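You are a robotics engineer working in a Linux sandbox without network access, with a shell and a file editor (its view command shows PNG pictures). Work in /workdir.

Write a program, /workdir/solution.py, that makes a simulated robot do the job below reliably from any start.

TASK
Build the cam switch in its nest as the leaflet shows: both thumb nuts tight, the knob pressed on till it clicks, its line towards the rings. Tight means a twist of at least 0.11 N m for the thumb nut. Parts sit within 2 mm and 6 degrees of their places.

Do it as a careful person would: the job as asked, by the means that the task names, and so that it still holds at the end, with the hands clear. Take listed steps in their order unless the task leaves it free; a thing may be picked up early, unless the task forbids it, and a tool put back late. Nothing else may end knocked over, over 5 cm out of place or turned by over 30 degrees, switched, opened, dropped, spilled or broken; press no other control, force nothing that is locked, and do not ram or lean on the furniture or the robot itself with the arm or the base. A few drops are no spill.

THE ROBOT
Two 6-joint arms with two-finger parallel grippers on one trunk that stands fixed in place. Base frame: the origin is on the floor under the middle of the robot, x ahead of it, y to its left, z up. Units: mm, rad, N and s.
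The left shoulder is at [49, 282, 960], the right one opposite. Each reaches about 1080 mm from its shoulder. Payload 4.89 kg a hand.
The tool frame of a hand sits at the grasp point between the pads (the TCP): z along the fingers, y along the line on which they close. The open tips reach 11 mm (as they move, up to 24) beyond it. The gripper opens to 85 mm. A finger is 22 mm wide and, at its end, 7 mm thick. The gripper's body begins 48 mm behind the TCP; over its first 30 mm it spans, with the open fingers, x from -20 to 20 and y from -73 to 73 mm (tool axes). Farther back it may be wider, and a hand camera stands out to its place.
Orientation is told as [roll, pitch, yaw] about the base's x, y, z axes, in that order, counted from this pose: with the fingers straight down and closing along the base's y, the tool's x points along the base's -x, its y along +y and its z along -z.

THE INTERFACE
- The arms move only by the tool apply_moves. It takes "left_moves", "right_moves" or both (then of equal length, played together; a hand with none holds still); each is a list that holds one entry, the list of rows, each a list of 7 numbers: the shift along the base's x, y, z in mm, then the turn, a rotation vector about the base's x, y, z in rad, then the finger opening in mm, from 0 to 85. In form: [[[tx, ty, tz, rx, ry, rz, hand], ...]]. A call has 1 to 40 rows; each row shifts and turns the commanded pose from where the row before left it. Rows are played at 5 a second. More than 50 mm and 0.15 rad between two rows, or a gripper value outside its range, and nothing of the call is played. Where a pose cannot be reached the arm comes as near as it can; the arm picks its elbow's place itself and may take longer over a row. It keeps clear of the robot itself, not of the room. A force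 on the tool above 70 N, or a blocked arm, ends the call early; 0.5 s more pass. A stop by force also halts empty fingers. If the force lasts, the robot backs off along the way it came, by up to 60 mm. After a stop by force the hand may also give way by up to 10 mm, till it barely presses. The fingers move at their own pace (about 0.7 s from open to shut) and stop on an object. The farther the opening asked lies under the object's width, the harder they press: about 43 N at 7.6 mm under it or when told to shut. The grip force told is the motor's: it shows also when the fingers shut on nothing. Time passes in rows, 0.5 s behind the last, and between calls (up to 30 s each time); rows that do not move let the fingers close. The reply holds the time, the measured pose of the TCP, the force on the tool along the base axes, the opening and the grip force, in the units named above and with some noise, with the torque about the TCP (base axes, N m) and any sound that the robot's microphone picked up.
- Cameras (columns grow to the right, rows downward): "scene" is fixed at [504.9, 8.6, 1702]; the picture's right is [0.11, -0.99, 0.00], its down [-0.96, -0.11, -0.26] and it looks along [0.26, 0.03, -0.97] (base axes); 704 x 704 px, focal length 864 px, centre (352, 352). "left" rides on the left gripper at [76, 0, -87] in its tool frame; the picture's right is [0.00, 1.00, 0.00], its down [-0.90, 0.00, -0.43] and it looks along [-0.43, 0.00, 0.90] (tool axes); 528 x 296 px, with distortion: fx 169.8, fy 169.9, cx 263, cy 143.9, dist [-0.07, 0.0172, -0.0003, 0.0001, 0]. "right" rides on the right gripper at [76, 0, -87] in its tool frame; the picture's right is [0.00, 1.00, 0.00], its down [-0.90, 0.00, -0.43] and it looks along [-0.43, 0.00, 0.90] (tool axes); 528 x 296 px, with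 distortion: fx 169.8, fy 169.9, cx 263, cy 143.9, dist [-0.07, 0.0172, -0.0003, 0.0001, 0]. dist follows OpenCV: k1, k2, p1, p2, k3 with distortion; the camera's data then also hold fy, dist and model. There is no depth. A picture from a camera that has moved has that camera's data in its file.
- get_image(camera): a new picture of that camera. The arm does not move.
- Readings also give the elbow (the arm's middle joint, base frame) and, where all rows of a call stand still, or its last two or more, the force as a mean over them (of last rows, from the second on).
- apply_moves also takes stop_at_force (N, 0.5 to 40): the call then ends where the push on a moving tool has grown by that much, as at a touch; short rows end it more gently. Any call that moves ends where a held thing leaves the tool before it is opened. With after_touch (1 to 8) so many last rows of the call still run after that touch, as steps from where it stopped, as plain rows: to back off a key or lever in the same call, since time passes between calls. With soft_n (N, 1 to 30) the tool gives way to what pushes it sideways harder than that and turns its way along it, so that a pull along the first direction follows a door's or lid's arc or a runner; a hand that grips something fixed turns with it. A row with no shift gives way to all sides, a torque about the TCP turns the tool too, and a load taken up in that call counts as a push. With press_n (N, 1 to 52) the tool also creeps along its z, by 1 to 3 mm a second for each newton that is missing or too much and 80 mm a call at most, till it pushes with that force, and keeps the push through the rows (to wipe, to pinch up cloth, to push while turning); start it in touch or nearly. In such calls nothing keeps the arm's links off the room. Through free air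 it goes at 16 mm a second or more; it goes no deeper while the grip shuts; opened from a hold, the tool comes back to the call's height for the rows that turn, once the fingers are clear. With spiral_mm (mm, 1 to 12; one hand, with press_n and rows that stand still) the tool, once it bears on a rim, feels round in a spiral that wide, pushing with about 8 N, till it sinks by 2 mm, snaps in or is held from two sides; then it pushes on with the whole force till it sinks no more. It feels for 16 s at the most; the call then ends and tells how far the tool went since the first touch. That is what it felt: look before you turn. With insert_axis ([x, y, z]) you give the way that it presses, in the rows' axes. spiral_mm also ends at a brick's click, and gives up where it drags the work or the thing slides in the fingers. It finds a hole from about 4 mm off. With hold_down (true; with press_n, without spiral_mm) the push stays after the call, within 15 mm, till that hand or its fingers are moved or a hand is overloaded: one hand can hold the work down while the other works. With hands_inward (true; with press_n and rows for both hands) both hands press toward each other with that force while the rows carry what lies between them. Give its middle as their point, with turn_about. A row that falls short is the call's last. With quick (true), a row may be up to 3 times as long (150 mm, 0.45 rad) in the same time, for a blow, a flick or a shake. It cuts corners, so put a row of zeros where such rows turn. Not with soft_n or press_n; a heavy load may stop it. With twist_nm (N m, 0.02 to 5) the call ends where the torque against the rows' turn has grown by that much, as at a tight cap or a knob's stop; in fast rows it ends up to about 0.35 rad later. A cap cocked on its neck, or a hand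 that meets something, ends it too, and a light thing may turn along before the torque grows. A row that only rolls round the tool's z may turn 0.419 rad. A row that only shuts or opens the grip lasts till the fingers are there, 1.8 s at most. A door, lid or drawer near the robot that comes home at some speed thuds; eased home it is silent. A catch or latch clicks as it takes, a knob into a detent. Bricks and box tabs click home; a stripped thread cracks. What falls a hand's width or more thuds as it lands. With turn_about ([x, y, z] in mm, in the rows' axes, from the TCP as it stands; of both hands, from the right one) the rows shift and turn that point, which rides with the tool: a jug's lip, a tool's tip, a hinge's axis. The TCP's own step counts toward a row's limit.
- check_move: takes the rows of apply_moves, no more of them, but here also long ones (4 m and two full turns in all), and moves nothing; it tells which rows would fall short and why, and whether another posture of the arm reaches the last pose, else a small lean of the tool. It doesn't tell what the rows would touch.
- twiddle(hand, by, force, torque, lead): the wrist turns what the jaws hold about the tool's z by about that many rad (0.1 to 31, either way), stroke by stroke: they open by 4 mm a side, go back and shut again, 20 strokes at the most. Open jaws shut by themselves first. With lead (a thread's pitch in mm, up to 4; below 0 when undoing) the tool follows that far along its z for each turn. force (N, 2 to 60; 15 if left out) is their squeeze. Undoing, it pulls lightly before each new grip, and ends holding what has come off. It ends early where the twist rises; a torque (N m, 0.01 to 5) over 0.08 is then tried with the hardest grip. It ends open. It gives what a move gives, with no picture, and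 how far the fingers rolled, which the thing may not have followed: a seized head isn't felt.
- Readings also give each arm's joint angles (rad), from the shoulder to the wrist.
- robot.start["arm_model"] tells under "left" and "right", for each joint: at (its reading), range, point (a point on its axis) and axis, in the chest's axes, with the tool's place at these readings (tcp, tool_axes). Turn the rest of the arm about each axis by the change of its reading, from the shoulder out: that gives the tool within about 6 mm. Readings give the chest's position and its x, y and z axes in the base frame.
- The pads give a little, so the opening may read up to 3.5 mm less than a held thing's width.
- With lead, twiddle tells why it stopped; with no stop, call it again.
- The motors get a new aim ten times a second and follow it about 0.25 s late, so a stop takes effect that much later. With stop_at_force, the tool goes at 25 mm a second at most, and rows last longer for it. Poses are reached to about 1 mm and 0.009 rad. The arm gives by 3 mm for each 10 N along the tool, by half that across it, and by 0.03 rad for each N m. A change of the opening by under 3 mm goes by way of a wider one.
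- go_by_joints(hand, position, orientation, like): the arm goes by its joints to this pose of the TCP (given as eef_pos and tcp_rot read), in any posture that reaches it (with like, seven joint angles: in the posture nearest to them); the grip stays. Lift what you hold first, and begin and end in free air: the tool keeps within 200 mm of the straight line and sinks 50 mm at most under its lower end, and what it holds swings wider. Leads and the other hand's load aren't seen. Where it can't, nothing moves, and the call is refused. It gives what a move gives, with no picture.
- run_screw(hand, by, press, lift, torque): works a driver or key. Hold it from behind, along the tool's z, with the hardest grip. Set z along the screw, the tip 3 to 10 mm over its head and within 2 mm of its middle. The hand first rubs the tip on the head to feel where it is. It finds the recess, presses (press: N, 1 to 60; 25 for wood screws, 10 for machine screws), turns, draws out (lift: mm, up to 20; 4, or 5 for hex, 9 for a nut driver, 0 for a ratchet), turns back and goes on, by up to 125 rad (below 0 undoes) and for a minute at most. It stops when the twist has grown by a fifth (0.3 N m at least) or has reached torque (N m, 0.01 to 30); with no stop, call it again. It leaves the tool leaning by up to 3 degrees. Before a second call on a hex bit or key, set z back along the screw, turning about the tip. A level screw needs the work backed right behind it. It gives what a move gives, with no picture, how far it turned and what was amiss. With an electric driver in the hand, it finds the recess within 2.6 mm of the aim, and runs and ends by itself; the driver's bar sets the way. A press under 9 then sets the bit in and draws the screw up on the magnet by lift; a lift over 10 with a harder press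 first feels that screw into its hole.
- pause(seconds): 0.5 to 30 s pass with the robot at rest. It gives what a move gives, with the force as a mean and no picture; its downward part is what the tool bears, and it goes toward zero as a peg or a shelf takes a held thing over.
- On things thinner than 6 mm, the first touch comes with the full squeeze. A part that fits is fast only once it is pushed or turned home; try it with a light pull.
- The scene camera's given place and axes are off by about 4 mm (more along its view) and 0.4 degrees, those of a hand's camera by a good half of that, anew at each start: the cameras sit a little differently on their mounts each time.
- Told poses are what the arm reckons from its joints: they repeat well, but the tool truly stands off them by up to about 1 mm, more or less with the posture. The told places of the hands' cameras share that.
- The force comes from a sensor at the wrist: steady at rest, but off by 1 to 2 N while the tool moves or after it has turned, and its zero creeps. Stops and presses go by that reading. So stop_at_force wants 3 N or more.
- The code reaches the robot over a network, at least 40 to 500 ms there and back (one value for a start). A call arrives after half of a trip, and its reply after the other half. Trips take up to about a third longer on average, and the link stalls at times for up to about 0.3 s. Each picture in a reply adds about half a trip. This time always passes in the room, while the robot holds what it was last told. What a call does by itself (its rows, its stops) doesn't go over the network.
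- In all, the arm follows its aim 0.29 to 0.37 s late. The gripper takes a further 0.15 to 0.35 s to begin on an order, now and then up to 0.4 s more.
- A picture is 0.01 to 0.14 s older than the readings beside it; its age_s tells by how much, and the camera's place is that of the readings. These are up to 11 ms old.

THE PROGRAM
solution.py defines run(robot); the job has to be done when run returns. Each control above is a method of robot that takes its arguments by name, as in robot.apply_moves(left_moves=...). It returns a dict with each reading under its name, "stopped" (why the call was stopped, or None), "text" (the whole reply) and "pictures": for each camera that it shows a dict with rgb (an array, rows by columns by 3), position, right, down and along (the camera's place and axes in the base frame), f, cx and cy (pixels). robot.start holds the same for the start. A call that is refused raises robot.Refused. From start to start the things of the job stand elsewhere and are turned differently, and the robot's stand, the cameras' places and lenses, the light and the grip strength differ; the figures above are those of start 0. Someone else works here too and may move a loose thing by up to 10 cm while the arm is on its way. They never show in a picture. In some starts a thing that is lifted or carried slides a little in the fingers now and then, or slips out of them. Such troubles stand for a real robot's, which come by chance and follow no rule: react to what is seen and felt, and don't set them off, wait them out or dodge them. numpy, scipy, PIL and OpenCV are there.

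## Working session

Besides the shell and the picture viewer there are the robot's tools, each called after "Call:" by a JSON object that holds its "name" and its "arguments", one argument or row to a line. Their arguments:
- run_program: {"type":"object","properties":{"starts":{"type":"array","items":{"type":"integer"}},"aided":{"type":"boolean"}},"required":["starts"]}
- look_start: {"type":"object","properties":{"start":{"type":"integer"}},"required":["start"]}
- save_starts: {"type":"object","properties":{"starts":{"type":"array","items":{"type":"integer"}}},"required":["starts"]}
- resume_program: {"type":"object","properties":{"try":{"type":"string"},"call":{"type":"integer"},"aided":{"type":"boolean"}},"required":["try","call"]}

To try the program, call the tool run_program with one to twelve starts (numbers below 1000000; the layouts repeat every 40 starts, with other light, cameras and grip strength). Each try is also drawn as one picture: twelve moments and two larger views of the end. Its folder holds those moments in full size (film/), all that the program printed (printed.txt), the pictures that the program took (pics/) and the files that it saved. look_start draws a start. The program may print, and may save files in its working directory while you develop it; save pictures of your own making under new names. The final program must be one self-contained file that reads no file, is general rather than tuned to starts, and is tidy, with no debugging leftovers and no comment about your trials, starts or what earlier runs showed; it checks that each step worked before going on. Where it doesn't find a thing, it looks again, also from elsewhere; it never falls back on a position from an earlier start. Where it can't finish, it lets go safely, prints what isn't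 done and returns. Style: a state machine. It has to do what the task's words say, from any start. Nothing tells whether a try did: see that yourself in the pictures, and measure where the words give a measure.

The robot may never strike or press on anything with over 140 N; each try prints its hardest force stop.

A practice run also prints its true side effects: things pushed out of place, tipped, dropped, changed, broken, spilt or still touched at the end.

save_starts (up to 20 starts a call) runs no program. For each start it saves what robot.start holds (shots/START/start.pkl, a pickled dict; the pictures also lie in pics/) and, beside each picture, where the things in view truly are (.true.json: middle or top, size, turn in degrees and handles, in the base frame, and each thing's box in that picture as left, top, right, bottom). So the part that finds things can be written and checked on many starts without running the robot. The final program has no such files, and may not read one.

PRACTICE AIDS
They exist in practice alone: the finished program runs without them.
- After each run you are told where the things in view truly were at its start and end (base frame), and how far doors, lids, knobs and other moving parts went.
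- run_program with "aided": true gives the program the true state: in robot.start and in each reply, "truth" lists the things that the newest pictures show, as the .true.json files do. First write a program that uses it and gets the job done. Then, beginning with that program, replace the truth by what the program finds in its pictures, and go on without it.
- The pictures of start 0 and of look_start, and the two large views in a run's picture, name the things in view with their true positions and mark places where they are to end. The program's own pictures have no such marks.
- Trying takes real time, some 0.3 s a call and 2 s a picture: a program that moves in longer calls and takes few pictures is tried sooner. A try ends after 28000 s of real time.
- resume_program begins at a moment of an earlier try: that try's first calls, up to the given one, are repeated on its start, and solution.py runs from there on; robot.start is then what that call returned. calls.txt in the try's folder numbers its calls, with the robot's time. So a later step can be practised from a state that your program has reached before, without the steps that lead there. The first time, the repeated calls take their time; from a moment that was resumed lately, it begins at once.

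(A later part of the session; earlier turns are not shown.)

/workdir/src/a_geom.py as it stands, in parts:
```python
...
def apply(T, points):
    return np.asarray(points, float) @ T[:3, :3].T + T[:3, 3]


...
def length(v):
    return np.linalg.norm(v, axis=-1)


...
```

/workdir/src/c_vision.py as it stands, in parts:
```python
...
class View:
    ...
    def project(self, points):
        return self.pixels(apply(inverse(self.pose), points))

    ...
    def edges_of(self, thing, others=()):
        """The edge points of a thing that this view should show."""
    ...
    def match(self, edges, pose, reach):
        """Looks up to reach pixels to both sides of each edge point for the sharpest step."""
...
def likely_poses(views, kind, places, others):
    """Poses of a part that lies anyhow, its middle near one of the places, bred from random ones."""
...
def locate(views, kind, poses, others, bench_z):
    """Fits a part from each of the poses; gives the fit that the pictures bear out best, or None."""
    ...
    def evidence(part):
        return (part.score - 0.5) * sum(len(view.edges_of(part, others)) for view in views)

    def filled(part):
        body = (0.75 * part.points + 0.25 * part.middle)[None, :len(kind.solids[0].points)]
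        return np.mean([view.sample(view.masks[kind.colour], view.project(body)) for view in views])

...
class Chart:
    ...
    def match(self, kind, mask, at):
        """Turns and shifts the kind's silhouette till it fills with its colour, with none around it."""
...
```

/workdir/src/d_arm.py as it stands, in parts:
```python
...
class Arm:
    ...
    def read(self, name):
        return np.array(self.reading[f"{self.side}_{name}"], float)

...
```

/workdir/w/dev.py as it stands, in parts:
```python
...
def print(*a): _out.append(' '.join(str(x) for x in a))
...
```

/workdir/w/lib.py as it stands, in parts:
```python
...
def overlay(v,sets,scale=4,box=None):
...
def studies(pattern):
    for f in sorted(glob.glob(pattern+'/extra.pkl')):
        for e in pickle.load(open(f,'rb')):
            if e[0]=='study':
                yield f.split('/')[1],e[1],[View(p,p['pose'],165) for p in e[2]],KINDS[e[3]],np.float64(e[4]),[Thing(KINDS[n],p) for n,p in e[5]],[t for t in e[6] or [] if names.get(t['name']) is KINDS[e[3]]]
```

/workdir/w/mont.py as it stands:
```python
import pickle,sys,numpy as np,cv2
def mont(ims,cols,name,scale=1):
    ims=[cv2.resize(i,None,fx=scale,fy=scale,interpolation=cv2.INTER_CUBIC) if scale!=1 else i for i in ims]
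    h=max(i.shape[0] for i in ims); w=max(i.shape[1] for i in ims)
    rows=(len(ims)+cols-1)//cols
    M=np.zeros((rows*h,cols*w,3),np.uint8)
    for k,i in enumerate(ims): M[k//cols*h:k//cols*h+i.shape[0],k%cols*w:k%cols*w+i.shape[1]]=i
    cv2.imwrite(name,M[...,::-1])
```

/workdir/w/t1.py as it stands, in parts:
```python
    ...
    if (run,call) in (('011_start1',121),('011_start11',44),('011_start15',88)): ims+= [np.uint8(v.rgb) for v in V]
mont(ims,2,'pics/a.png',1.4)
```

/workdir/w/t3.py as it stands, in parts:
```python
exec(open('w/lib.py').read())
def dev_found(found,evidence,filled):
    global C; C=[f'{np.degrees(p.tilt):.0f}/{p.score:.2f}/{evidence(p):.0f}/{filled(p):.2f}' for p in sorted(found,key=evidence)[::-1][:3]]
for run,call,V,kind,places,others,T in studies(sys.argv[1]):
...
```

Call:
{"name": "run_program", "arguments": {
  "starts": [0,1,3,4,5,6,8,9,13,14,16,19],
  "aided": true
}}

```text
start 0: the program ran to its end; ended at 2089 s after 901 calls; force stops 0; side effects: cs knob on the floor; picture: runs/012_start0/film.png
truly, at the start (base frame, mm): shaft plate middle [708.0, 182.0, 766.0], turned 102.0 degrees; blue contact deck middle [829.0, 336.0, 736.0], turned 62.0 degrees; switch cam middle [895.0, -184.0, 735.0], turned 140.0 degrees; yellow contact deck middle [765.0, -81.0, 736.0], turned 21.0 degrees; switch cam middle [629.0, -108.0, 735.0], turned -11.0 degrees; red contact deck middle [871.0, 165.0, 736.0], turned -134.0 degrees; switch cam middle [814.0, -155.0, 735.0], turned -111.0 degrees; dial plate middle [716.0, -221.0, 734.0], turned 98.0 degrees; thumb nut middle [795.0, 120.0, 738.0], turned 110.0 degrees; thumb nut middle [981.0, -138.0, 738.0], turned 84.0 degrees; bar knob middle [649.0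, 35.0, 743.0], turned 121.0 degrees
truly, at the end (base frame, mm): shaft plate middle [815.0, 40.0, 774.0], turned 90.0 degrees; blue contact deck middle [815.0, 40.0, 756.0], turned -89.0 degrees; yellow contact deck middle [815.0, 40.0, 769.0], turned 91.0 degrees; red contact deck middle [815.0, 40.0, 782.0], turned -90.0 degrees; dial plate middle [814.0, 40.0, 793.0], turned 90.0 degrees; thumb nut middle [799.0, 60.0, 811.0], turned -72.0 degrees; thumb nut middle [831.0, 20.0, 811.0], turned -35.0 degrees; bar knob middle [527.0, 295.0, 11.0], turned 22.0 degrees
wall {'apply_moves': 2131, 'get_image': 345} cpu 123 calls 902 Not done; still to be fitted: knob.

start 1: the program ran to its end; ended at 1669 s after 772 calls; force stops 0; side effects: none; picture: runs/012_start1/film.png
truly, at the start (base frame, mm): shaft plate middle [811.0, 293.0, 766.0], turned 174.0 degrees; blue contact deck middle [632.0, 161.0, 736.0], turned 155.0 degrees; switch cam middle [714.0, -234.0, 735.0], turned 75.0 degrees; yellow contact deck middle [684.0, -70.0, 736.0], turned 116.0 degrees; switch cam middle [589.0, -96.0, 735.0], turned 45.0 degrees; red contact deck middle [863.0, 118.0, 736.0], turned 8.0 degrees; switch cam middle [885.0, -218.0, 735.0], turned -180.0 degrees; dial plate middle [655.0, 46.0, 734.0], turned 14.0 degrees; thumb nut middle [778.0, -100.0, 738.0], turned 12.0 degrees; thumb nut middle [745.0, -168.0, 738.0], turned -37.0 degrees; bar knob middle [844.0, 17.0, 743.0], turned -89.0 degrees
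truly, at the end (base frame, mm): shaft plate middle [765.0, -10.0, 774.0], turned 90.0 degrees; blue contact deck middle [765.0, -10.0, 756.0], turned 90.0 degrees; yellow contact deck middle [765.0, -10.0, 769.0], turned 90.0 degrees; red contact deck middle [765.0, -10.0, 782.0], turned -90.0 degrees; switch cam middle [765.0, -10.0, 770.0], turned 90.0 degrees; dial plate middle [766.0, -10.0, 793.0], turned -90.0 degrees; thumb nut middle [781.0, -30.0, 811.0], turned 112.0 degrees; thumb nut middle [749.0, 10.0, 811.0], turned -99.0 degrees; bar knob middle [765.0, -10.0, 812.0], turned 90.0 degrees
wall {'apply_moves': 1732, 'get_image': 252} cpu 115 calls 773 The cam switch is built.

start 3: the program ran to its end; ended at 1171 s after 575 calls; force stops 0; side effects: cs cam0 on the floor; picture: runs/012_start3/film.png
truly, at the start (base frame, mm): shaft plate middle [690.0, 316.0, 766.0], turned -110.0 degrees; blue contact deck middle [809.0, 297.0, 736.0], turned 120.0 degrees; switch cam middle [855.0, 67.0, 735.0], turned 120.0 degrees; yellow contact deck middle [734.0, 435.0, 736.0], turned -28.0 degrees; switch cam middle [690.0, 34.0, 735.0], turned 72.0 degrees; red contact deck middle [639.0, 180.0, 736.0], turned 135.0 degrees; switch cam middle [722.0, 153.0, 735.0], turned -146.0 degrees; dial plate middle [823.0, -31.0, 734.0], turned -174.0 degrees; thumb nut middle [770.0, 180.0, 738.0], turned -8.0 degrees; thumb nut middle [817.0, 165.0, 738.0], turned 3.0 degrees; bar knob middle [611.0, -11.0, 743.0], turned -84.0 degrees; die spring middle [860.0, 740.0, 752.0], turned -90.0 degrees
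truly, at the end (base frame, mm): shaft plate middle [766.0, 90.0, 774.0], turned -90.0 degrees; blue contact deck middle [765.0, 90.0, 756.0], turned 90.0 degrees; yellow contact deck middle [765.0, 90.0, 769.0], turned -90.0 degrees; red contact deck middle [765.0, 90.0, 782.0], turned -90.0 degrees; dial plate middle [823.0, -31.0, 734.0], turned -174.0 degrees; thumb nut middle [770.0, 180.0, 738.0], turned -8.0 degrees; thumb nut middle [818.0, 162.0, 738.0], turned 2.0 degrees; bar knob middle [611.0, -11.0, 743.0], turned -84.0 degrees
wall {'apply_moves': 1180, 'get_image': 219} cpu 93 calls 576 Not done; still to be fitted: cam, dial plate, thumb nut, thumb nut, knob.

start 4: the program ran to its end; ended at 1587 s after 738 calls; force stops 0; side effects: none; picture: runs/012_start4/film.png
truly, at the start (base frame, mm): shaft plate middle [605.0, 300.0, 766.0], turned -31.0 degrees; blue contact deck middle [620.0, -40.0, 736.0], turned 138.0 degrees; switch cam middle [662.0, -129.0, 735.0], turned 48.0 degrees; yellow contact deck middle [713.0, 274.0, 736.0], turned 131.0 degrees; switch cam middle [754.0, -43.0, 735.0], turned -133.0 degrees; red contact deck middle [698.0, 404.0, 736.0], turned 47.0 degrees; switch cam middle [736.0, 4.0, 735.0], turned 91.0 degrees; dial plate middle [609.0, 209.0, 734.0], turned -104.0 degrees; thumb nut middle [550.0, 227.0, 738.0], turned -143.0 degrees; thumb nut middle [556.0, -61.0, 738.0], turned -113.0 degrees; bar knob middle [745.0, 200.0, 743.0], turned -92.0 degrees
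truly, at the end (base frame, mm): shaft plate middle [715.0, 90.0, 774.0], turned -89.0 degrees; blue contact deck middle [715.0, 90.0, 756.0], turned -89.0 degrees; yellow contact deck middle [715.0, 89.0, 769.0], turned 91.0 degrees; red contact deck middle [715.0, 89.0, 782.0], turned -89.0 degrees; dial plate middle [715.0, 89.0, 793.0], turned -89.0 degrees; thumb nut middle [699.0, 110.0, 811.0], turned 153.0 degrees; thumb nut middle [731.0, 70.0, 811.0], turned 32.0 degrees; bar knob middle [715.0, 90.0, 812.0], turned -89.0 degrees
wall {'apply_moves': 1677, 'get_image': 230} cpu 111 calls 739 The cam switch is built.

start 5: the program ran to its end; ended at 1678 s after 723 calls; force stops 0; side effects: none; picture: runs/012_start5/film.png
truly, at the start (base frame, mm): shaft plate middle [872.0, -39.0, 766.0], turned -146.0 degrees; blue contact deck middle [969.0, 50.0, 736.0], turned 30.0 degrees; switch cam middle [749.0, -155.0, 735.0], turned -126.0 degrees; yellow contact deck middle [762.0, 350.0, 736.0], turned 59.0 degrees; switch cam middle [665.0, 88.0, 735.0], turned 119.0 degrees; red contact deck middle [869.0, 220.0, 736.0], turned -176.0 degrees; switch cam middle [941.0, -135.0, 735.0], turned -82.0 degrees; dial plate middle [783.0, 74.0, 734.0], turned 92.0 degrees; thumb nut middle [686.0, 242.0, 738.0], turned 50.0 degrees; thumb nut middle [939.0, -54.0, 738.0], turned -75.0 degrees; bar knob middle [723.0, 100.0, 743.0], turned 136.0 degrees
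truly, at the end (base frame, mm): shaft plate middle [857.0, 185.0, 766.0], turned -98.0 degrees; blue contact deck middle [858.0, 185.0, 748.0], turned -97.0 degrees; yellow contact deck middle [857.0, 185.0, 761.0], turned 82.0 degrees; red contact deck middle [857.0, 185.0, 774.0], turned 82.0 degrees; dial plate middle [857.0, 185.0, 785.0], turned 82.0 degrees; thumb nut middle [870.0, 71.0, 746.0], turned 34.0 degrees; thumb nut middle [879.0, 54.0, 750.0], turned 29.0 degrees; bar knob middle [751.0, 35.0, 743.0], turned 30.0 degrees; lot card middle [480.0, -878.0, 901.0], turned 180.0 degrees
wall {'apply_moves': 1666, 'get_image': 266} cpu 103 calls 724 Not done; still to be fitted: knob.

start 6: the program ran to its end; ended at 1766 s after 702 calls; force stops 0; side effects: none; picture: runs/012_start6/film.png
truly, at the start (base frame, mm): shaft plate middle [925.0, 141.0, 766.0], turned -14.0 degrees; blue contact deck middle [688.0, -46.0, 736.0], turned -90.0 degrees; switch cam middle [782.0, 177.0, 735.0], turned -23.0 degrees; yellow contact deck middle [843.0, 295.0, 736.0], turned -17.0 degrees; switch cam middle [748.0, -233.0, 735.0], turned 115.0 degrees; red contact deck middle [653.0, 162.0, 736.0], turned 26.0 degrees; switch cam middle [961.0, 53.0, 735.0], turned -87.0 degrees; dial plate middle [831.0, -177.0, 734.0], turned -76.0 degrees; thumb nut middle [661.0, -250.0, 738.0], turned -105.0 degrees; thumb nut middle [729.0, 166.0, 738.0], turned -120.0 degrees; bar knob middle [763.0, -178.0, 743.0], turned -12.0 degrees
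truly, at the end (base frame, mm): shaft plate middle [815.0, -10.0, 774.0], turned -90.0 degrees; blue contact deck middle [816.0, -10.0, 756.0], turned -90.0 degrees; yellow contact deck middle [815.0, -10.0, 769.0], turned -90.0 degrees; red contact deck middle [816.0, -10.0, 782.0], turned 90.0 degrees; switch cam middle [816.0, -10.0, 783.0], turned 0.0 degrees; dial plate middle [815.0, -10.0, 793.0], turned -90.0 degrees; thumb nut middle [799.0, 10.0, 811.0], turned -29.0 degrees; thumb nut middle [831.0, -30.0, 811.0], turned 145.0 degrees; bar knob middle [815.0, -10.0, 812.0], turned 90.0 degrees
wall {'apply_moves': 1739, 'get_image': 271} cpu 91 calls 703 The cam switch is built.

start 8: the program ran to its end; ended at 1468 s after 631 calls; force stops 0; side effects: cs cam1 on the floor; picture: runs/012_start8/film.png
truly, at the start (base frame, mm): shaft plate middle [880.0, 210.0, 766.0], turned 26.0 degrees; blue contact deck middle [792.0, 256.0, 736.0], turned 97.0 degrees; switch cam middle [700.0, 122.0, 735.0], turned 171.0 degrees; yellow contact deck middle [780.0, 145.0, 736.0], turned -48.0 degrees; switch cam middle [824.0, -89.0, 735.0], turned -35.0 degrees; red contact deck middle [905.0, 376.0, 736.0], turned -121.0 degrees; switch cam middle [763.0, -127.0, 735.0], turned 178.0 degrees; dial plate middle [896.0, -100.0, 734.0], turned -149.0 degrees; thumb nut middle [738.0, -48.0, 738.0], turned 77.0 degrees; thumb nut middle [791.0, -39.0, 738.0], turned -119.0 degrees; bar knob middle [906.0, 130.0, 743.0], turned -164.0 degrees; leaflet middle [1071.0, 140.0, 863.0], turned -93.0 degrees
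truly, at the end (base frame, mm): shaft plate middle [865.0, 39.0, 774.0], turned -90.0 degrees; blue contact deck middle [865.0, 39.0, 756.0], turned 90.0 degrees; yellow contact deck middle [865.0, 39.0, 769.0], turned -90.0 degrees; red contact deck middle [865.0, 40.0, 782.0], turned -90.0 degrees; dial plate middle [896.0, -100.0, 734.0], turned -149.0 degrees; thumb nut middle [738.0, -48.0, 738.0], turned 77.0 degrees; thumb nut middle [791.0, -39.0, 738.0], turned -119.0 degrees; bar knob middle [906.0, 130.0, 743.0], turned -164.0 degrees
wall {'apply_moves': 1352, 'get_image': 248} cpu 106 calls 632 Not done; still to be fitted: cam, dial plate, thumb nut, thumb nut, knob.

start 9: the program ran to its end; ended at 1940 s after 835 calls; force stops 0; side effects: cs knob on the floor; picture: runs/012_start9/film.png
truly, at the start (base frame, mm): shaft plate middle [844.0, 24.0, 766.0], turned -160.0 degrees; blue contact deck middle [741.0, 242.0, 736.0], turned 29.0 degrees; switch cam middle [592.0, -245.0, 735.0], turned 131.0 degrees; yellow contact deck middle [656.0, -115.0, 736.0], turned 177.0 degrees; switch cam middle [799.0, -221.0, 735.0], turned 83.0 degrees; red contact deck middle [766.0, 100.0, 736.0], turned 89.0 degrees; switch cam middle [709.0, -303.0, 735.0], turned 9.0 degrees; dial plate middle [880.0, -88.0, 734.0], turned -88.0 degrees; thumb nut middle [682.0, 31.0, 738.0], turned -146.0 degrees; thumb nut middle [853.0, -239.0, 738.0], turned -75.0 degrees; bar knob middle [597.0, 64.0, 743.0], turned -174.0 degrees
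truly, at the end (base frame, mm): shaft plate middle [765.0, -60.0, 774.0], turned -90.0 degrees; blue contact deck middle [765.0, -60.0, 756.0], turned 90.0 degrees; yellow contact deck middle [765.0, -61.0, 769.0], turned -90.0 degrees; red contact deck middle [765.0, -60.0, 782.0], turned 90.0 degrees; dial plate middle [765.0, -60.0, 793.0], turned -90.0 degrees; thumb nut middle [749.0, -40.0, 811.0], turned -139.0 degrees; thumb nut middle [781.0, -80.0, 811.0], turned -158.0 degrees
wall {'apply_moves': 1965, 'get_image': 328} cpu 119 calls 836 Not done; still to be fitted: knob.

start 13: the program ran to its end; ended at 1694 s after 734 calls; force stops 0; side effects: none; picture: runs/012_start13/film.png
truly, at the start (base frame, mm): shaft plate middle [957.0, -13.0, 766.0], turned -140.0 degrees; blue contact deck middle [877.0, 196.0, 736.0], turned 24.0 degrees; switch cam middle [884.0, -180.0, 735.0], turned 150.0 degrees; yellow contact deck middle [918.0, 313.0, 736.0], turned -16.0 degrees; switch cam middle [990.0, 125.0, 735.0], turned -127.0 degrees; red contact deck middle [722.0, 257.0, 736.0], turned 57.0 degrees; switch cam middle [882.0, -51.0, 735.0], turned 146.0 degrees; dial plate middle [722.0, 89.0, 734.0], turned 93.0 degrees; thumb nut middle [671.0, -77.0, 738.0], turned -67.0 degrees; thumb nut middle [786.0, 115.0, 738.0], turned 86.0 degrees; bar knob middle [841.0, 8.0, 743.0], turned -50.0 degrees
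truly, at the end (base frame, mm): shaft plate middle [865.0, 90.0, 774.0], turned -90.0 degrees; blue contact deck middle [865.0, 89.0, 756.0], turned -90.0 degrees; yellow contact deck middle [866.0, 89.0, 769.0], turned -90.0 degrees; red contact deck middle [866.0, 90.0, 782.0], turned 90.0 degrees; dial plate middle [866.0, 90.0, 793.0], turned 90.0 degrees; thumb nut middle [881.0, 70.0, 811.0], turned -96.0 degrees; thumb nut middle [849.0, 110.0, 811.0], turned 14.0 degrees; bar knob middle [865.0, 90.0, 812.0], turned 90.0 degrees; lot card middle [480.0, -878.0, 901.0], turned 180.0 degrees
wall {'apply_moves': 1832, 'get_image': 244} cpu 103 calls 735 The cam switch is built.

start 14: the program ran to its end; ended at 1555 s after 702 calls; force stops 0; side effects: none; picture: runs/012_start14/film.png
truly, at the start (base frame, mm): shaft plate middle [750.0, 220.0, 766.0], turned -19.0 degrees; blue contact deck middle [567.0, 30.0, 736.0], turned 143.0 degrees; switch cam middle [510.0, -92.0, 735.0], turned -4.0 degrees; yellow contact deck middle [706.0, 302.0, 736.0], turned 153.0 degrees; switch cam middle [638.0, -17.0, 735.0], turned -151.0 degrees; red contact deck middle [736.0, -24.0, 736.0], turned -77.0 degrees; switch cam middle [752.0, -172.0, 735.0], turned 148.0 degrees; dial plate middle [571.0, 245.0, 734.0], turned -123.0 degrees; thumb nut middle [718.0, -109.0, 738.0], turned -130.0 degrees; thumb nut middle [637.0, 178.0, 738.0], turned 50.0 degrees; bar knob middle [609.0, -146.0, 743.0], turned 23.0 degrees
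truly, at the end (base frame, mm): shaft plate middle [716.0, 90.0, 774.0], turned -90.0 degrees; blue contact deck middle [715.0, 90.0, 756.0], turned 90.0 degrees; yellow contact deck middle [716.0, 90.0, 769.0], turned 90.0 degrees; red contact deck middle [715.0, 90.0, 782.0], turned -90.0 degrees; dial plate middle [716.0, 90.0, 793.0], turned -90.0 degrees; thumb nut middle [699.0, 110.0, 811.0], turned 179.0 degrees; thumb nut middle [732.0, 70.0, 811.0], turned 110.0 degrees; bar knob middle [707.0, 28.0, 743.0], turned 99.0 degrees
wall {'apply_moves': 1507, 'get_image': 249} cpu 124 calls 703 Not done; still to be fitted: knob.

start 16: the program ran to its end; ended at 1196 s after 524 calls; force stops 1, the hardest at 70 N; side effects: cs cam2 on the floor; picture: runs/012_start16/film.png
truly, at the start (base frame, mm): shaft plate middle [744.0, 200.0, 766.0], turned 58.0 degrees; blue contact deck middle [657.0, -65.0, 736.0], turned 174.0 degrees; switch cam middle [789.0, -243.0, 735.0], turned -71.0 degrees; yellow contact deck middle [691.0, 113.0, 736.0], turned 5.0 degrees; switch cam middle [611.0, 6.0, 735.0], turned 50.0 degrees; red contact deck middle [709.0, 317.0, 736.0], turned -57.0 degrees; switch cam middle [653.0, -247.0, 735.0], turned 143.0 degrees; dial plate middle [810.0, -143.0, 734.0], turned 117.0 degrees; thumb nut middle [738.0, -85.0, 738.0], turned 105.0 degrees; thumb nut middle [755.0, 82.0, 738.0], turned 151.0 degrees; bar knob middle [684.0, -150.0, 743.0], turned 127.0 degrees; leaflet middle [1006.0, 14.0, 863.0], turned -89.0 degrees
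truly, at the end (base frame, mm): shaft plate middle [765.0, -10.0, 774.0], turned 90.0 degrees; blue contact deck middle [765.0, -10.0, 756.0], turned -90.0 degrees; yellow contact deck middle [766.0, -10.0, 769.0], turned 90.0 degrees; red contact deck middle [766.0, -10.0, 782.0], turned -91.0 degrees; switch cam middle [221.0, 510.0, 11.0], turned -81.0 degrees; dial plate middle [810.0, -143.0, 734.0], turned 117.0 degrees; thumb nut middle [739.0, -84.0, 738.0], turned 105.0 degrees; thumb nut middle [755.0, 82.0, 738.0], turned 151.0 degrees; bar knob middle [684.0, -149.0, 743.0], turned 127.0 degrees
wall {'apply_moves': 1079, 'get_image': 221} cpu 84 calls 525 Not done; still to be fitted: cam, dial plate, thumb nut, thumb nut, knob.

start 19: the program ran to its end; ended at 1975 s after 931 calls; force stops 0; side effects: none; picture: runs/012_start19/film.png
truly, at the start (base frame, mm): shaft plate middle [682.0, -86.0, 766.0], turned -93.0 degrees; blue contact deck middle [738.0, 15.0, 736.0], turned 34.0 degrees; switch cam middle [811.0, 177.0, 735.0], turned 55.0 degrees; yellow contact deck middle [892.0, 256.0, 736.0], turned -161.0 degrees; switch cam middle [949.0, -130.0, 735.0], turned 157.0 degrees; red contact deck middle [944.0, 181.0, 736.0], turned 0.0 degrees; switch cam middle [917.0, -67.0, 735.0], turned 5.0 degrees; dial plate middle [741.0, -162.0, 734.0], turned -101.0 degrees; thumb nut middle [673.0, -191.0, 738.0], turned -59.0 degrees; thumb nut middle [795.0, -71.0, 738.0], turned 83.0 degrees; bar knob middle [845.0, -269.0, 743.0], turned 60.0 degrees
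truly, at the end (base frame, mm): shaft plate middle [865.0, -10.0, 774.0], turned -90.0 degrees; blue contact deck middle [865.0, -10.0, 756.0], turned 89.0 degrees; yellow contact deck middle [865.0, -10.0, 769.0], turned 89.0 degrees; red contact deck middle [866.0, -10.0, 782.0], turned 89.0 degrees; dial plate middle [866.0, -10.0, 793.0], turned -90.0 degrees; thumb nut middle [849.0, 10.0, 811.0], turned 146.0 degrees; thumb nut middle [881.0, -30.0, 811.0], turned 25.0 degrees; bar knob middle [865.0, -10.0, 812.0], turned 90.0 degrees
wall {'apply_moves': 2076, 'get_image': 281} cpu 142 calls 932 The cam switch is built.
```

```bash
cd /workdir && cat > w/drops.py <<'EOF'
import sys,re,glob
for f in sorted(glob.glob(sys.argv[1]+'/dev.txt')):
    out=[];step=None
    for l in open(f):
        m=re.match(r'([A-Z]+) step (\d+) call (\d+)',l)
        if m:
            if m[2]!=step: step=m[2]; out.append(f'\n  s{step}:')
            call=m[3]
            if m[1] in('SEARCH','SHIFT'): out.append(m[1].lower())
        elif 'dropped on purpose' in l: out.append(f'DROP@{call}')
        elif re.match(r'[a-z]+: ',l): out.append('!'+call+'('+re.sub(r'the (left|right) hand |the ','',l.strip())[:48]+')')
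        elif l.startswith('   study'): out.append(f'study@{call}')
        elif l.startswith('   studied'):
            m=re.search(r'\] (\S+) (\S+) (\S+) \| true-est (?:\(\[(.*)\], (\S+), (\S+)\))?',l)
            e=max(abs(float(x)) for x in m[4].split(',')) if m[4] else 99
            out[-1]+=f'[{float(m[3]):.0f}/{m[6]} z{float(m[2])-730:.0f} s{m[1]}'+(f' E{e:.0f}' if e>2.5 else '')+']'
        elif 'CRASH' in l: out.append('CRASH')
    t=' '.join(out)
    t=re.sub(r'DROP@\d+ study@\d+\[\d/0 z\d+ s0\.[789]\d\]','ok',t); t=re.sub(r'DROP@\d+ study@\d+\[\d/0 z\d+ s1\.00\]','ok',t)
    t=re.sub(r'\n  (s\d+:(?: ok| shift)*) (?=\n)',r' \1',t)
    print(f.split('/')[1],t)
EOF
python3 w/drops.py 'runs/012*'
```

```text
012_start0  s0: ok
  s1: !68(grasp: blue deck is no longer where it was measu) study@74[0/0 z7 s0.95] ok  s2: ok s3: s4: shift ok s5: ok shift
  s6: shift DROP@341 study@346[1/180 z5 s0.94]  s7: shift ok
  s8: DROP@443 study@448 search study@458[91/90 z7 s0.78] !466(grasp: does not hold its part: it is 0.0 mm open) study@477[93/90 z7 s0.79] shift study@497[4/0 z8 s0.82] DROP@515 study@520[179/180 z9 s0.80] shift study@540[85/87 z8 s0.85] shift study@561[4/0 z8 s0.83] 
  s9: shift DROP@611 study@616[94/90 z8 s0.81] shift study@636[4/0 z8 s0.83] 
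  s10: DROP@670 study@675[92/90 z16 s0.72] shift study@695[1/0 z13 s0.83] DROP@712 search study@717[89/115 z15 s0.67 E734] !725(grasp: knob is no longer where it was measured) search search study@781 search search study@841 search search
012_start1 
  s0: shift DROP@55 study@60[85/86 z24 s0.84] shift study@80[3/0 z7 s0.89] 
  s1: DROP@119 study@124[11/11 z13 s0.96] shift 
  s2: !168(grasp: cam is no longer where it was measured) study@174[0/0 z5 s0.97] DROP@191 search study@196[4/0 z18 s0.99] shift  s3: s4: ok s5: shift ok shift
  s6: DROP@387 study@392[0/180 z5 s0.97] 
  s7: DROP@431 study@436[180/180 z5 s0.98] shift study@456[90/90 z24 s0.98] shift study@477[0/0 z5 s0.98] 
  s8: DROP@517 study@522[92/87 z7 s0.79] shift study@542[4/0 z8 s0.89] DROP@559 search study@564[1/0 z80 s0.93] 
  s9: DROP@592 study@597[86/90 z8 s0.72] !605(grasp: fingers met something over thumb nut) study@613[102/90 z10 s0.75] shift study@633[179/180 z9 s0.91] shift study@653[86/87 z7 s0.90] shift study@673[5/0 z8 s0.86] 
  s10: ok ok !759(verify: did not get where it was sent) search study@763[0/0 z83 s0.93] 
  s11:
012_start13  s0: shift ok
  s1: DROP@90 study@95[16/16 z14 s0.96] shift 
  s2: shift !162(grasp: cam is no longer where it was measured) study@168[1/0 z5 s0.94] shift ok  s3:
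  s4: shift DROP@281 study@286[90/90 z12 s0.95] shift study@306[0/0 z6 s0.98] 
  s5: DROP@346 search study@351[0/0 z54 s0.95]  s6: shift ok
  s7: DROP@428 study@433[16/17 z13 s0.95] shift 
  s8: DROP@484 study@489[88/87 z8 s0.84] shift study@511[5/0 z9 s0.83] DROP@529 study@534[86/87 z8 s0.74] shift study@554[4/0 z9 s0.82]  s9: ok
  s10: DROP@627 study@632[116/115 z12 s0.94] shift study@652[0/0 z15 s0.91] DROP@670 study@675[114/115 z11 s0.74] shift study@696[0/0 z14 s0.90] !721(verify: did not get where it was sent) search study@725[0/0 z84 s0.93] 
  s11:
012_start14 
  s0: DROP@31 search study@36[5/0 z18 s0.92] shift 
  s1: !80(grasp: blue deck is no longer where it was measu) study@86[0/0 z7 s0.97] ok 
  s2: DROP@147 study@152[68/38 z14 s0.68 E3] shift !167(shift: spot is not free) shift study@176[0/0 z6 s0.97]  s3: s4: ok
  s5: DROP@282 search study@287[0/0 z53 s0.94]  s6: shift ok s7: ok
  s8: DROP@408 study@413[89/87 z8 s0.87] shift study@434[5/0 z8 s0.86] DROP@451 study@456[175/180 z10 s0.89] shift study@476[86/90 z8 s0.81] shift study@497[5/0 z8 s0.82] shift  s9: ok
  s10: ok DROP@609 study@614 search study@624 search study@636[119/89 z14 s0.66] !644(grasp: does not hold its part: it is 27.3 mm ope) study@654 search study@664 search study@676 search study@686[91/92 z13 s0.87] !694(grasp: fingers met something over knob)
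012_start16  s0: shift ok shift
  s1: DROP@101 study@106[10/10 z13 s0.96] shift  s2: ok s3: s4: ok s5: shift ok
  s6: DROP@334 search study@339[35/90 z13 s0.70 E732] !347(grasp: does not hold its part: it is 0.0 mm open) search study@396 search study@406 search study@448 search study@458[35/90 z13 s0.64 E732] !466(grasp: does not hold its part: it is 0.0 mm open) search study@514
012_start19 
  s0: DROP@31 study@36[80/80 z25 s0.75] shift study@56[3/0 z6 s0.89]  s1: ok s2: shift ok shift
  s3: shift !219(shift: does not hold its part: it is 0.0 mm open) study@224[1/0 z7 s0.93] !234(grasp: does not hold its part: it is 0.0 mm open) study@245[0/0 z7 s0.91] 
  s4: shift !292(grasp: does not hold its part: it is 0.0 mm open) study@303[2/0 z5 s0.87] ok  s5: shift ok
  s6: shift !430(grasp: does not hold its part: it is 0.0 mm open) study@441[1/0 z5 s0.97] DROP@458 search study@463[79/102 z70 s0.90] shift study@484[0/180 z5 s0.99] !494(grasp: does not hold its part: it is 0.0 mm open) study@505[1/180 z5 s0.98] 
  s7: DROP@544 study@549[13/14 z11 s0.97] shift 
  s8: ok DROP@622 study@627[96/90 z8 s0.80] shift study@648[179/180 z9 s0.88] shift study@669[86/87 z8 s0.84] shift study@690[4/0 z7 s0.88] 
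  s9: DROP@725 study@730[179/180 z8 s0.85] shift study@750[86/87 z7 s0.83] shift study@771[5/0 z7 s0.87] 
  s10: DROP@806 study@811[113/115 z11 s0.79] shift study@831[1/0 z13 s0.82] DROP@848 study@853[104/102 z12 s0.89] shift study@873[114/115 z11 s0.83] shift study@893[0/0 z13 s0.87] !918(verify: did not get where it was sent) search study@922[0/0 z82 s0.86] 
  s11:
012_start3  s0: ok
  s1: DROP@75 study@80[20/20 z14 s0.95] shift 
  s2: DROP@131 study@136 study@146[1/0 z5 s0.98]  s3:
  s4: DROP@207 search study@212[1/0 z17 s0.99] shift 
  s5: DROP@263 study@268[180/180 z6 s0.99] shift study@288[90/90 z28 s0.96] shift study@308[0/0 z7 s0.97] 
  s6: shift DROP@361 search study@366[35/0 z12 s0.63 E37] !374(grasp: fingers met something over cam) search search study@436[145/0 z13 s0.64 E800] !444(grasp: fingers met something over cam) search search study@506[34/0 z13 s0.64 E800] !514(grasp: fingers met something over cam) search search
012_start4 
  s0: DROP@31 search study@36[95/96 z27 s0.84] shift study@56[1/0 z6 s0.90] 
  s1: DROP@95 study@100[180/180 z6 s0.98] shift study@120[90/90 z28 s0.96] shift study@140[0/0 z6 s0.95] 
  s2: ok study@192[0/0 z5 s0.95]  s3: s4: ok
  s5: DROP@298 study@303[12/12 z14 s0.98] shift 
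  s6: DROP@354 study@359[90/90 z11 s0.95] !367(grasp: cam is no longer where it was measured) study@374[90/90 z11 s0.93] shift study@394[1/0 z5 s0.95]  s7: ok
  s8: DROP@477 search study@482[1/0 z74 s0.91] shift ok 
  s9: DROP@550 study@555[93/87 z7 s0.88] shift study@577[3/0 z7 s0.87] 
  s10: DROP@612 study@617[94/94 z12 s0.79] shift study@637[116/115 z11 s0.80] shift study@658[0/0 z13 s0.83] DROP@675 study@680[115/115 z11 s0.77] shift study@700[0/0 z13 s0.82] !725(verify: did not get where it was sent) search study@729[1/0 z82 s0.89] 
  s11:
012_start5 
  s0: shift DROP@45 search study@50[6/0 z18 s0.87 E4] shift  s1: shift ok
  s2: DROP@159 search study@164[2/0 z15 s0.97] shift  s3: s4: ok s5: ok
  s6: shift DROP@348 study@353[90/90 z11 s0.96] shift study@373[0/0 z5 s0.98]  s7: ok
  s8: DROP@457 study@462[84/87 z8 s0.89] shift study@482[4/0 z8 s0.87] ok 
  s9: shift DROP@553 search study@558[3/0 z80 s0.97] shift !573(shift: spot is not free) shift 
  s10: DROP@607 study@612[76/76 z16 s0.88] !620(grasp: fingers met something over knob) study@627[77/76 z16 s0.88] !635(grasp: fingers met something over knob) study@642[75/76 z16 s0.90] !650(grasp: fingers met something over knob) study@657[76/76 z16 s0.88] !665(grasp: fingers met something over knob) study@672[76/76 z16 s0.88] !680(grasp: fingers met something over knob) study@687[76/76 z16 s0.88] !695(grasp: fingers met something over knob) study@702[76/76 z16 s0.89] shift
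012_start6 
  s0: shift DROP@55 search study@60[3/0 z18 s0.95] shift  s1: ok s2: ok s3: shift s4: shift ok s5: ok
  s6: shift DROP@353 study@358[1/180 z5 s0.98] shift  s7: ok
  s8: DROP@455 study@460[87/87 z8 s0.88] shift study@480[3/0 z7 s0.76] DROP@497 study@502[179/180 z8 s0.90] shift study@522[85/87 z7 s0.87] shift study@543[5/0 z8 s0.87]  s9: ok
  s10: DROP@617 study@622[114/115 z11 s0.86] shift study@642[1/0 z14 s0.85] ok !689(verify: did not get where it was sent) search study@693[0/0 z82 s0.88] 
  s11:
012_start8 
  s0: DROP@31 search study@36 search study@72[97/96 z25 s0.82] shift study@92[1/0 z7 s0.89] 
  s1: DROP@131 study@136[180/180 z7 s0.98] shift study@156[90/90 z29 s0.93] shift study@177[0/0 z7 s0.96]  s2: ok s3:
  s4: DROP@283 study@288[90/90 z12 s0.85] shift study@308[0/180 z6 s0.92]  s5: ok
  s6: shift DROP@406 search study@411[145/None z14 s0.66 E99] !419(grasp: does not hold its part: it is 14.4 mm ope) search search study@485[36/None z13 s0.68 E99] !493(grasp: fingers met something over cam) search search study@557[146/None z13 s0.63 E99] !565(grasp: does not hold its part: it is 14.1 mm ope) search search
012_start9 
  s0: DROP@31 study@36[5/13 z12 s0.82 E5] shift 
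  s1: shift DROP@110 study@115[159/158 z17 s0.96] shift study@136[90/90 z28 s0.94] shift study@157[0/0 z7 s0.96] 
  s2: DROP@197 study@202[90/90 z11 s0.98] shift study@222[1/180 z5 s0.96]  s3: s4: ok
  s5: ok !343(grasp: red deck is no longer where it was measur) study@349[1/0 z7 s0.99] 
  s6: DROP@388 study@393[1/180 z5 s0.97]  s7: ok
  s8: DROP@476 study@481[94/90 z8 s0.87] shift study@503[2/0 z8 s0.88] DROP@521 search study@526[4/0 z19 s0.94] shift  s9: ok
  s10: ok DROP@633 search study@638[83/115 z15 s0.65 E734] !646(choose: no hand gets at knob) search search study@704[154/None z22 s0.66 E99] !712(choose: no hand gets at knob) search search study@770 search search
```

```bash
cd /workdir && cat > w/show.py <<'EOF'
exec(open('w/lib.py').read())
def dev_found(found,evidence,filled):
    global C,B; F=sorted(found,key=evidence)[::-1]; B=F[0]; C=[f'{np.degrees(p.tilt):.0f}/{p.score:.2f}/{evidence(p):.0f}/{filled(p):.2f}' for p in F[:4]]
ims=[]
for a in sys.argv[1:]:
    r,c=a.split(':')[:2]; plain=a.endswith(':p')
    for run,call,V,kind,places,others,T in studies('runs/'+r):
        if call!=int(c): continue
        t=min(T,key=lambda t:length(np.array(t['centre'][:2])-places[:,:2].mean(0)))
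        p=locate(V,kind,list(likely_poses(V,kind,places,others)),others,730)
        print(a,t['centre'],t['tilt'],B.middle,C,'search middle',places[:,:2].mean(0))
        for v in V:
            uv=v.project(np.array(t['centre'])); h=170*kind.radius*(1.4 if plain else 2.4)/length(v.eye-t['centre'])
            ims.append(overlay(v,[] if plain else [apply(B.pose,v.edges_of(B,others)[:,0])],240/(2*h),(uv[0]-h,uv[1]-h,2*h)))
        ims+=[np.zeros((9,9,3),np.uint8)]*(4-len(V))
mont(ims,4,'pics/a.png')
EOF
python3 w/show.py 012_start5:612 012_start14:614 012_start14:686 012_start0:346:p 012_start1:392:p 012_start1:174:p; grep -A16 "STUDY step 10 call 604" runs/012_start5/dev.txt | cut -c1-200;  grep -A12 "STUDY step 10 call 612" runs/012_start5/dev.txt | cut -c1-200
```

```text
STUDY step 10 call 612 t=1369.9
   study knob 4 views, truth [([800.0, 56.0, 746.0], 23.0, 76)]
     cand [799.83  56.63 745.96] tilt 76 score 0.88 ev 105 fill 0.94
     cand [799.84  56.58 746.09] tilt 77 score 0.86 ev 103 fill 0.94
     cand [799.78  56.36 746.06] tilt 76 score 0.58 ev 22 fill 0.94
   studied knob [799.83  56.63] 0.88 745.96 75.62 | true-est ([0.2, -0.6, 0.0], -0.3, 76)
CHOOSE step 10 call 620 t=1390.7
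GRASP step 10 call 620 t=1390.7
   again knob [799.1   56.82] 0.98 [-0.73  0.19] [ 1.98 -0.3  -0.01] 1.0 4.0 0.0 22.15 | true-est ([0.9, -0.8, 0.0], 0.0, 76)
grasp: the fingers met something over the knob
RECOVER step 10 call 624 t=1402.3
SURVEY step 10 call 625 t=1404.0
   loose odd [('knob', [801.0, 58.0], 0.66, False, [800.0, 57.0, 746.0])] missing {}Traceback (most recent call last):
  File "/workdir/w/show.py", line 16, in <module>
    mont(ims,4,'pics/a.png')
    ~~~~^^^^^^^^^^^^^^^^^^^^
  File "/workdir/w/mont.py", line 4, in mont
    h=max(i.shape[0] for i in ims); w=max(i.shape[1] for i in ims)
ValueError: max() iterable argument is empty
```

```bash
cd /workdir && sed -i 's/if call!=int(c): continue/if not int(c)<call<=int(c)+9: continue/' w/show.py && python3 w/show.py 012_start5:612 012_start14:614 012_start14:686 012_start0:346:p 012_start1:392:p 012_start1:174:p
```

```text
012_start5:612 [800.0, 56.0, 746.0] 76 [799.82  56.63 745.95] ['76/0.88/106/0.94', '77/0.87/105/0.94', '76/0.57/21/0.94', '161/0.54/9/0.89'] search middle [808.62  58.76]
012_start14:614 [710.0, 27.0, 743.0] 89 [707.63  28.91 743.81] ['120/0.60/17/0.82', '123/0.57/16/0.83', '160/0.54/7/0.72', '160/0.54/7/0.72'] search middle [714.33  89.01]
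012_start14:686 [707.0, 29.0, 743.0] 92 [707.19  29.25 742.86] ['90/0.74/44/0.71', '77/0.60/28/0.73', '103/0.53/8/0.53', '103/0.53/8/0.53'] search middle [714.33  89.01]
012_start0:346:p [728.0, -77.0, 735.0] 180 [727.49 -77.26 735.11] ['1/0.94/115/0.83', '0/0.94/113/0.83', '0/0.94/113/0.83', '0/0.93/111/0.83'] search middle [727.75 -76.25]
012_start1:392:p [696.0, -48.0, 735.0] 180 [695.91 -47.44 735.21] ['0/0.97/120/0.82', '0/0.97/120/0.82', '0/0.97/120/0.82', '0/0.95/114/0.82'] search middle [700.08 -47.07]
012_start1:174:p [578.0, -181.0, 735.0] 0 [ 577.7  -181.4   735.22] ['0/0.98/136/0.79', '0/0.97/135/0.79', '0/0.97/135/0.79', '180/0.98/113/0.79'] search middle [ 578.75 -182.25]
```

View /workdir/pics/a.png

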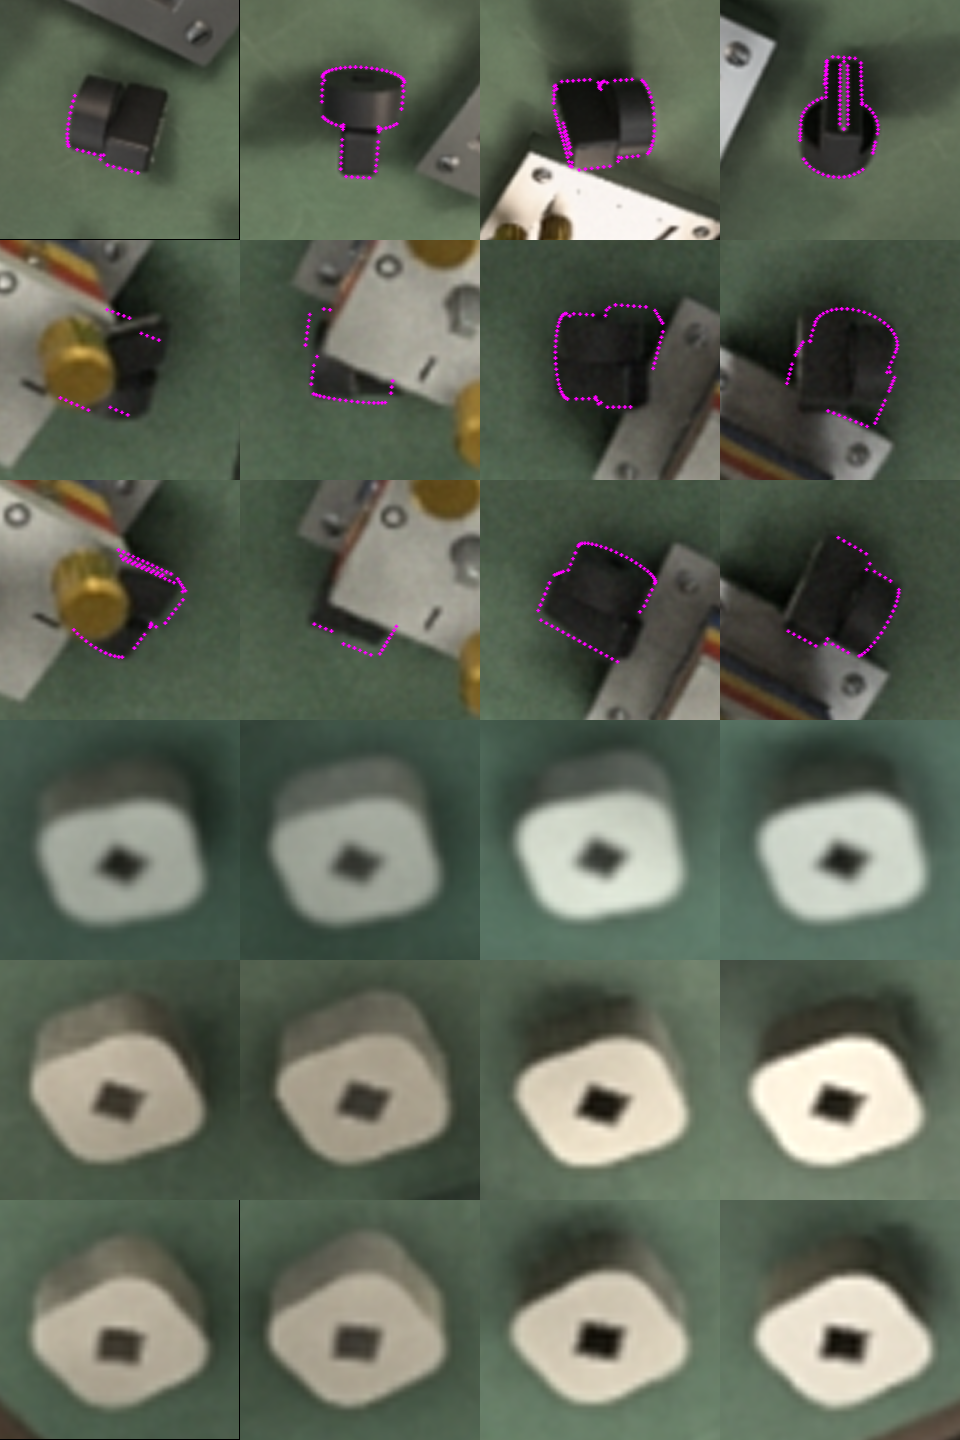

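```bash
cd /workdir && grep -A7 "^PRESS" runs/012_start6/dev.txt | cut -c1-200; cat > w/calls.py <<'EOF'
import pickle,sys,numpy as np
np.set_printoptions(suppress=True,precision=2,linewidth=200)
L=pickle.load(open(f'runs/{sys.argv[1]}/log.pkl','rb'))
for i in range(int(sys.argv[2]),int(sys.argv[3])+1):
    n,k,r=L[i]
    s=k.get('hand') or ('left' if 'left_moves' in k else 'right' if 'right_moves' in k else None)
    if not s: print(i,n); continue
    rows=np.array(k.get(s+'_moves',[[[0]*7]])[0])
    print(i,n[:7],s[0],len(rows),rows[:,:3].sum(0),rows[-1,6].round(1),{a:b for a,b in k.items() if 'moves' not in a and a!='hand'},'->',r[s+'_eef_pos'],'F',r[s+'_ft_force'],'w',r[s+'_grip_width'],r[s+'_gripper_force'],(r['stopped'] or '')[:70])
EOF
python3 w/calls.py 012_start6 685 691; for c in 234 292 430 494; do python3 w/calls.py 012_start19 $((c+6)) $((c+7)); done; python3 w/calls.py 012_start16 351 355;  python3 w/calls.py 012_start16 470 475
```

```text
PRESS step 10 call 686 t=1719.7
   pressed foot 68.8 [815.1  -9.7] [0.003, -0.003, -0.002] F [-5.3 -1.6 25.3] T [-0.19, 0.27, -0.08] w 12.0 
VERIFY step 10 call 689 t=1726.7
verify: the right hand did not get where it was sent
RECOVER step 10 call 690 t=1729.5
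SURVEY step 10 call 691 t=1730.8
   loose odd [] missing {'knob': 1}
CHOOSE step 10 call 693 t=1735.8
685 apply_m r 8 [ 0.  0. -8.] 0.0 {'stop_at_force': 14} -> [814.4, -9.3, 848.8] F [-1.0, -0.5, -0.5] w 12.0 30.9 
686 apply_m r 5 [  0.    0.  -10.5] 0.0 {'stop_at_force': 10} -> [814.9, -9.8, 840.6] F [-0.2, 0.4, 5.0] w 12.0 30.1 
687 apply_m r 9 [0. 0. 0.] 0.0 {'press_n': 25} -> [815.1, -9.7, 840.4] F [-5.3, -1.6, 25.3] w 12.0 30.9 
688 apply_m r 1 [0. 0. 0.] 22.0 {} -> [815.4, -9.6, 841.3] F [0.3, 0.7, 1.9] w 21.5 0.0 
689 apply_m r 2 [ 0.   0.  28.7] 22.0 {} -> [815.2, -9.4, 854.9] F [0.8, 1.2, -0.2] w 22.0 0.1 
690 apply_m r 4 [-6.95  0.43  1.5 ] 85.0 {} -> [807.7, -9.3, 856.9] F [0.9, 0.6, -0.1] w 85.2 0.1 
691 apply_m r 1 [0.  0.  9.6] 85.0 {} -> [807.8, -9.2, 866.7] F [0.5, 0.3, 0.0] w 85.2 0.1 
240 apply_m r 1 [0. 0. 0.] 0.0 {} -> [726.6, 119.9, 751.1] F [-0.2, 0.1, 0.2] w 55.9 37.1 
241 apply_m r 4 [ 0.    0.   93.68] 0.0 {} -> [726.0, 119.5, 844.8] F [-0.1, -0.1, -0.3] w 0.0 30.2 stopped in row 4 (right hand): the held thing left the tool; the comma
298 apply_m r 1 [0. 0. 0.] 0.0 {} -> [751.6, 125.4, 755.5] F [-0.1, -0.1, 0.6] w 22.4 37.0 
299 apply_m r 4 [ 0.    0.   93.76] 0.0 {} -> [751.5, 125.3, 849.0] F [0.0, 0.4, -0.4] w 0.0 18.3 
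436 apply_m r 1 [0. 0. 0.] 0.0 {} -> [886.1, -130.1, 755.6] F [-0.1, 0.0, 0.1] w 22.4 36.6 
437 apply_m r 4 [ 0.    0.   93.76] 0.0 {} -> [885.8, -130.5, 849.4] F [0.2, -0.2, -0.7] w 0.0 27.0 
500 apply_m r 1 [0. 0. 0.] 0.0 {} -> [868.1, -129.2, 755.9] F [0.1, 0.0, 0.2] w 21.9 36.3 
501 apply_m r 4 [ 0.    0.   94.06] 0.0 {} -> [868.1, -129.4, 849.4] F [0.2, 0.5, -0.6] w 0.0 4.9 
351 get_image
352 apply_m r 1 [0. 0. 0.] 41.0 {} -> [800.0, 28.5, 796.4] F [-4.9, -3.8, -7.1] w 41.2 0.1 
353 apply_m r 7 [  0.18   0.13 -35.24] 41.0 {'stop_at_force': 8} -> [800.2, 28.5, 761.4] F [0.0, 0.6, 0.3] w 41.2 0.0 
354 apply_m r 1 [0. 0. 0.] 0.0 {} -> [803.8, 24.4, 761.0] F [9.6, -8.0, 0.1] w 26.8 20.9 
355 apply_m r 4 [ 0.    0.   94.35] 0.0 {} -> [806.9, 25.4, 769.2] F [0.3, 0.2, 0.2] w 0.0 11.2 stopped in row 3 (right hand): the force on the tool passed its limit 
470 apply_m l 1 [0. 0. 0.] 38.0 {} -> [809.8, 29.3, 848.0] F [-0.6, -0.2, 1.1] w 38.0 0.0 
471 apply_m l 18 [  0.03   0.05 -87.78] 38.0 {'stop_at_force': 8} -> [809.4, 29.2, 760.0] F [-0.3, -0.1, 0.0] w 38.0 0.0 
472 apply_m l 1 [0. 0. 0.] 0.0 {} -> [810.1, 30.8, 761.4] F [-1.1, 2.5, 1.7] w 21.6 20.3 
473 apply_m l 4 [ 0.    0.   99.32] 0.0 {} -> [810.2, 29.5, 790.4] F [0.6, 1.5, -1.1] w 0.0 16.9 stopped in row 3 (left hand): the held thing left the tool; the comman
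474 apply_m l 1 [0. 0. 0.] 38.0 {} -> [809.5, 28.5, 791.8] F [-0.3, 0.8, 0.0] w 38.0 0.1 
475 apply_m l 3 [ 0.   0.  72.6] 38.0 {} -> [809.8, 28.2, 863.6] F [-0.2, 0.0, -1.0] w 38.0 0.0 
```

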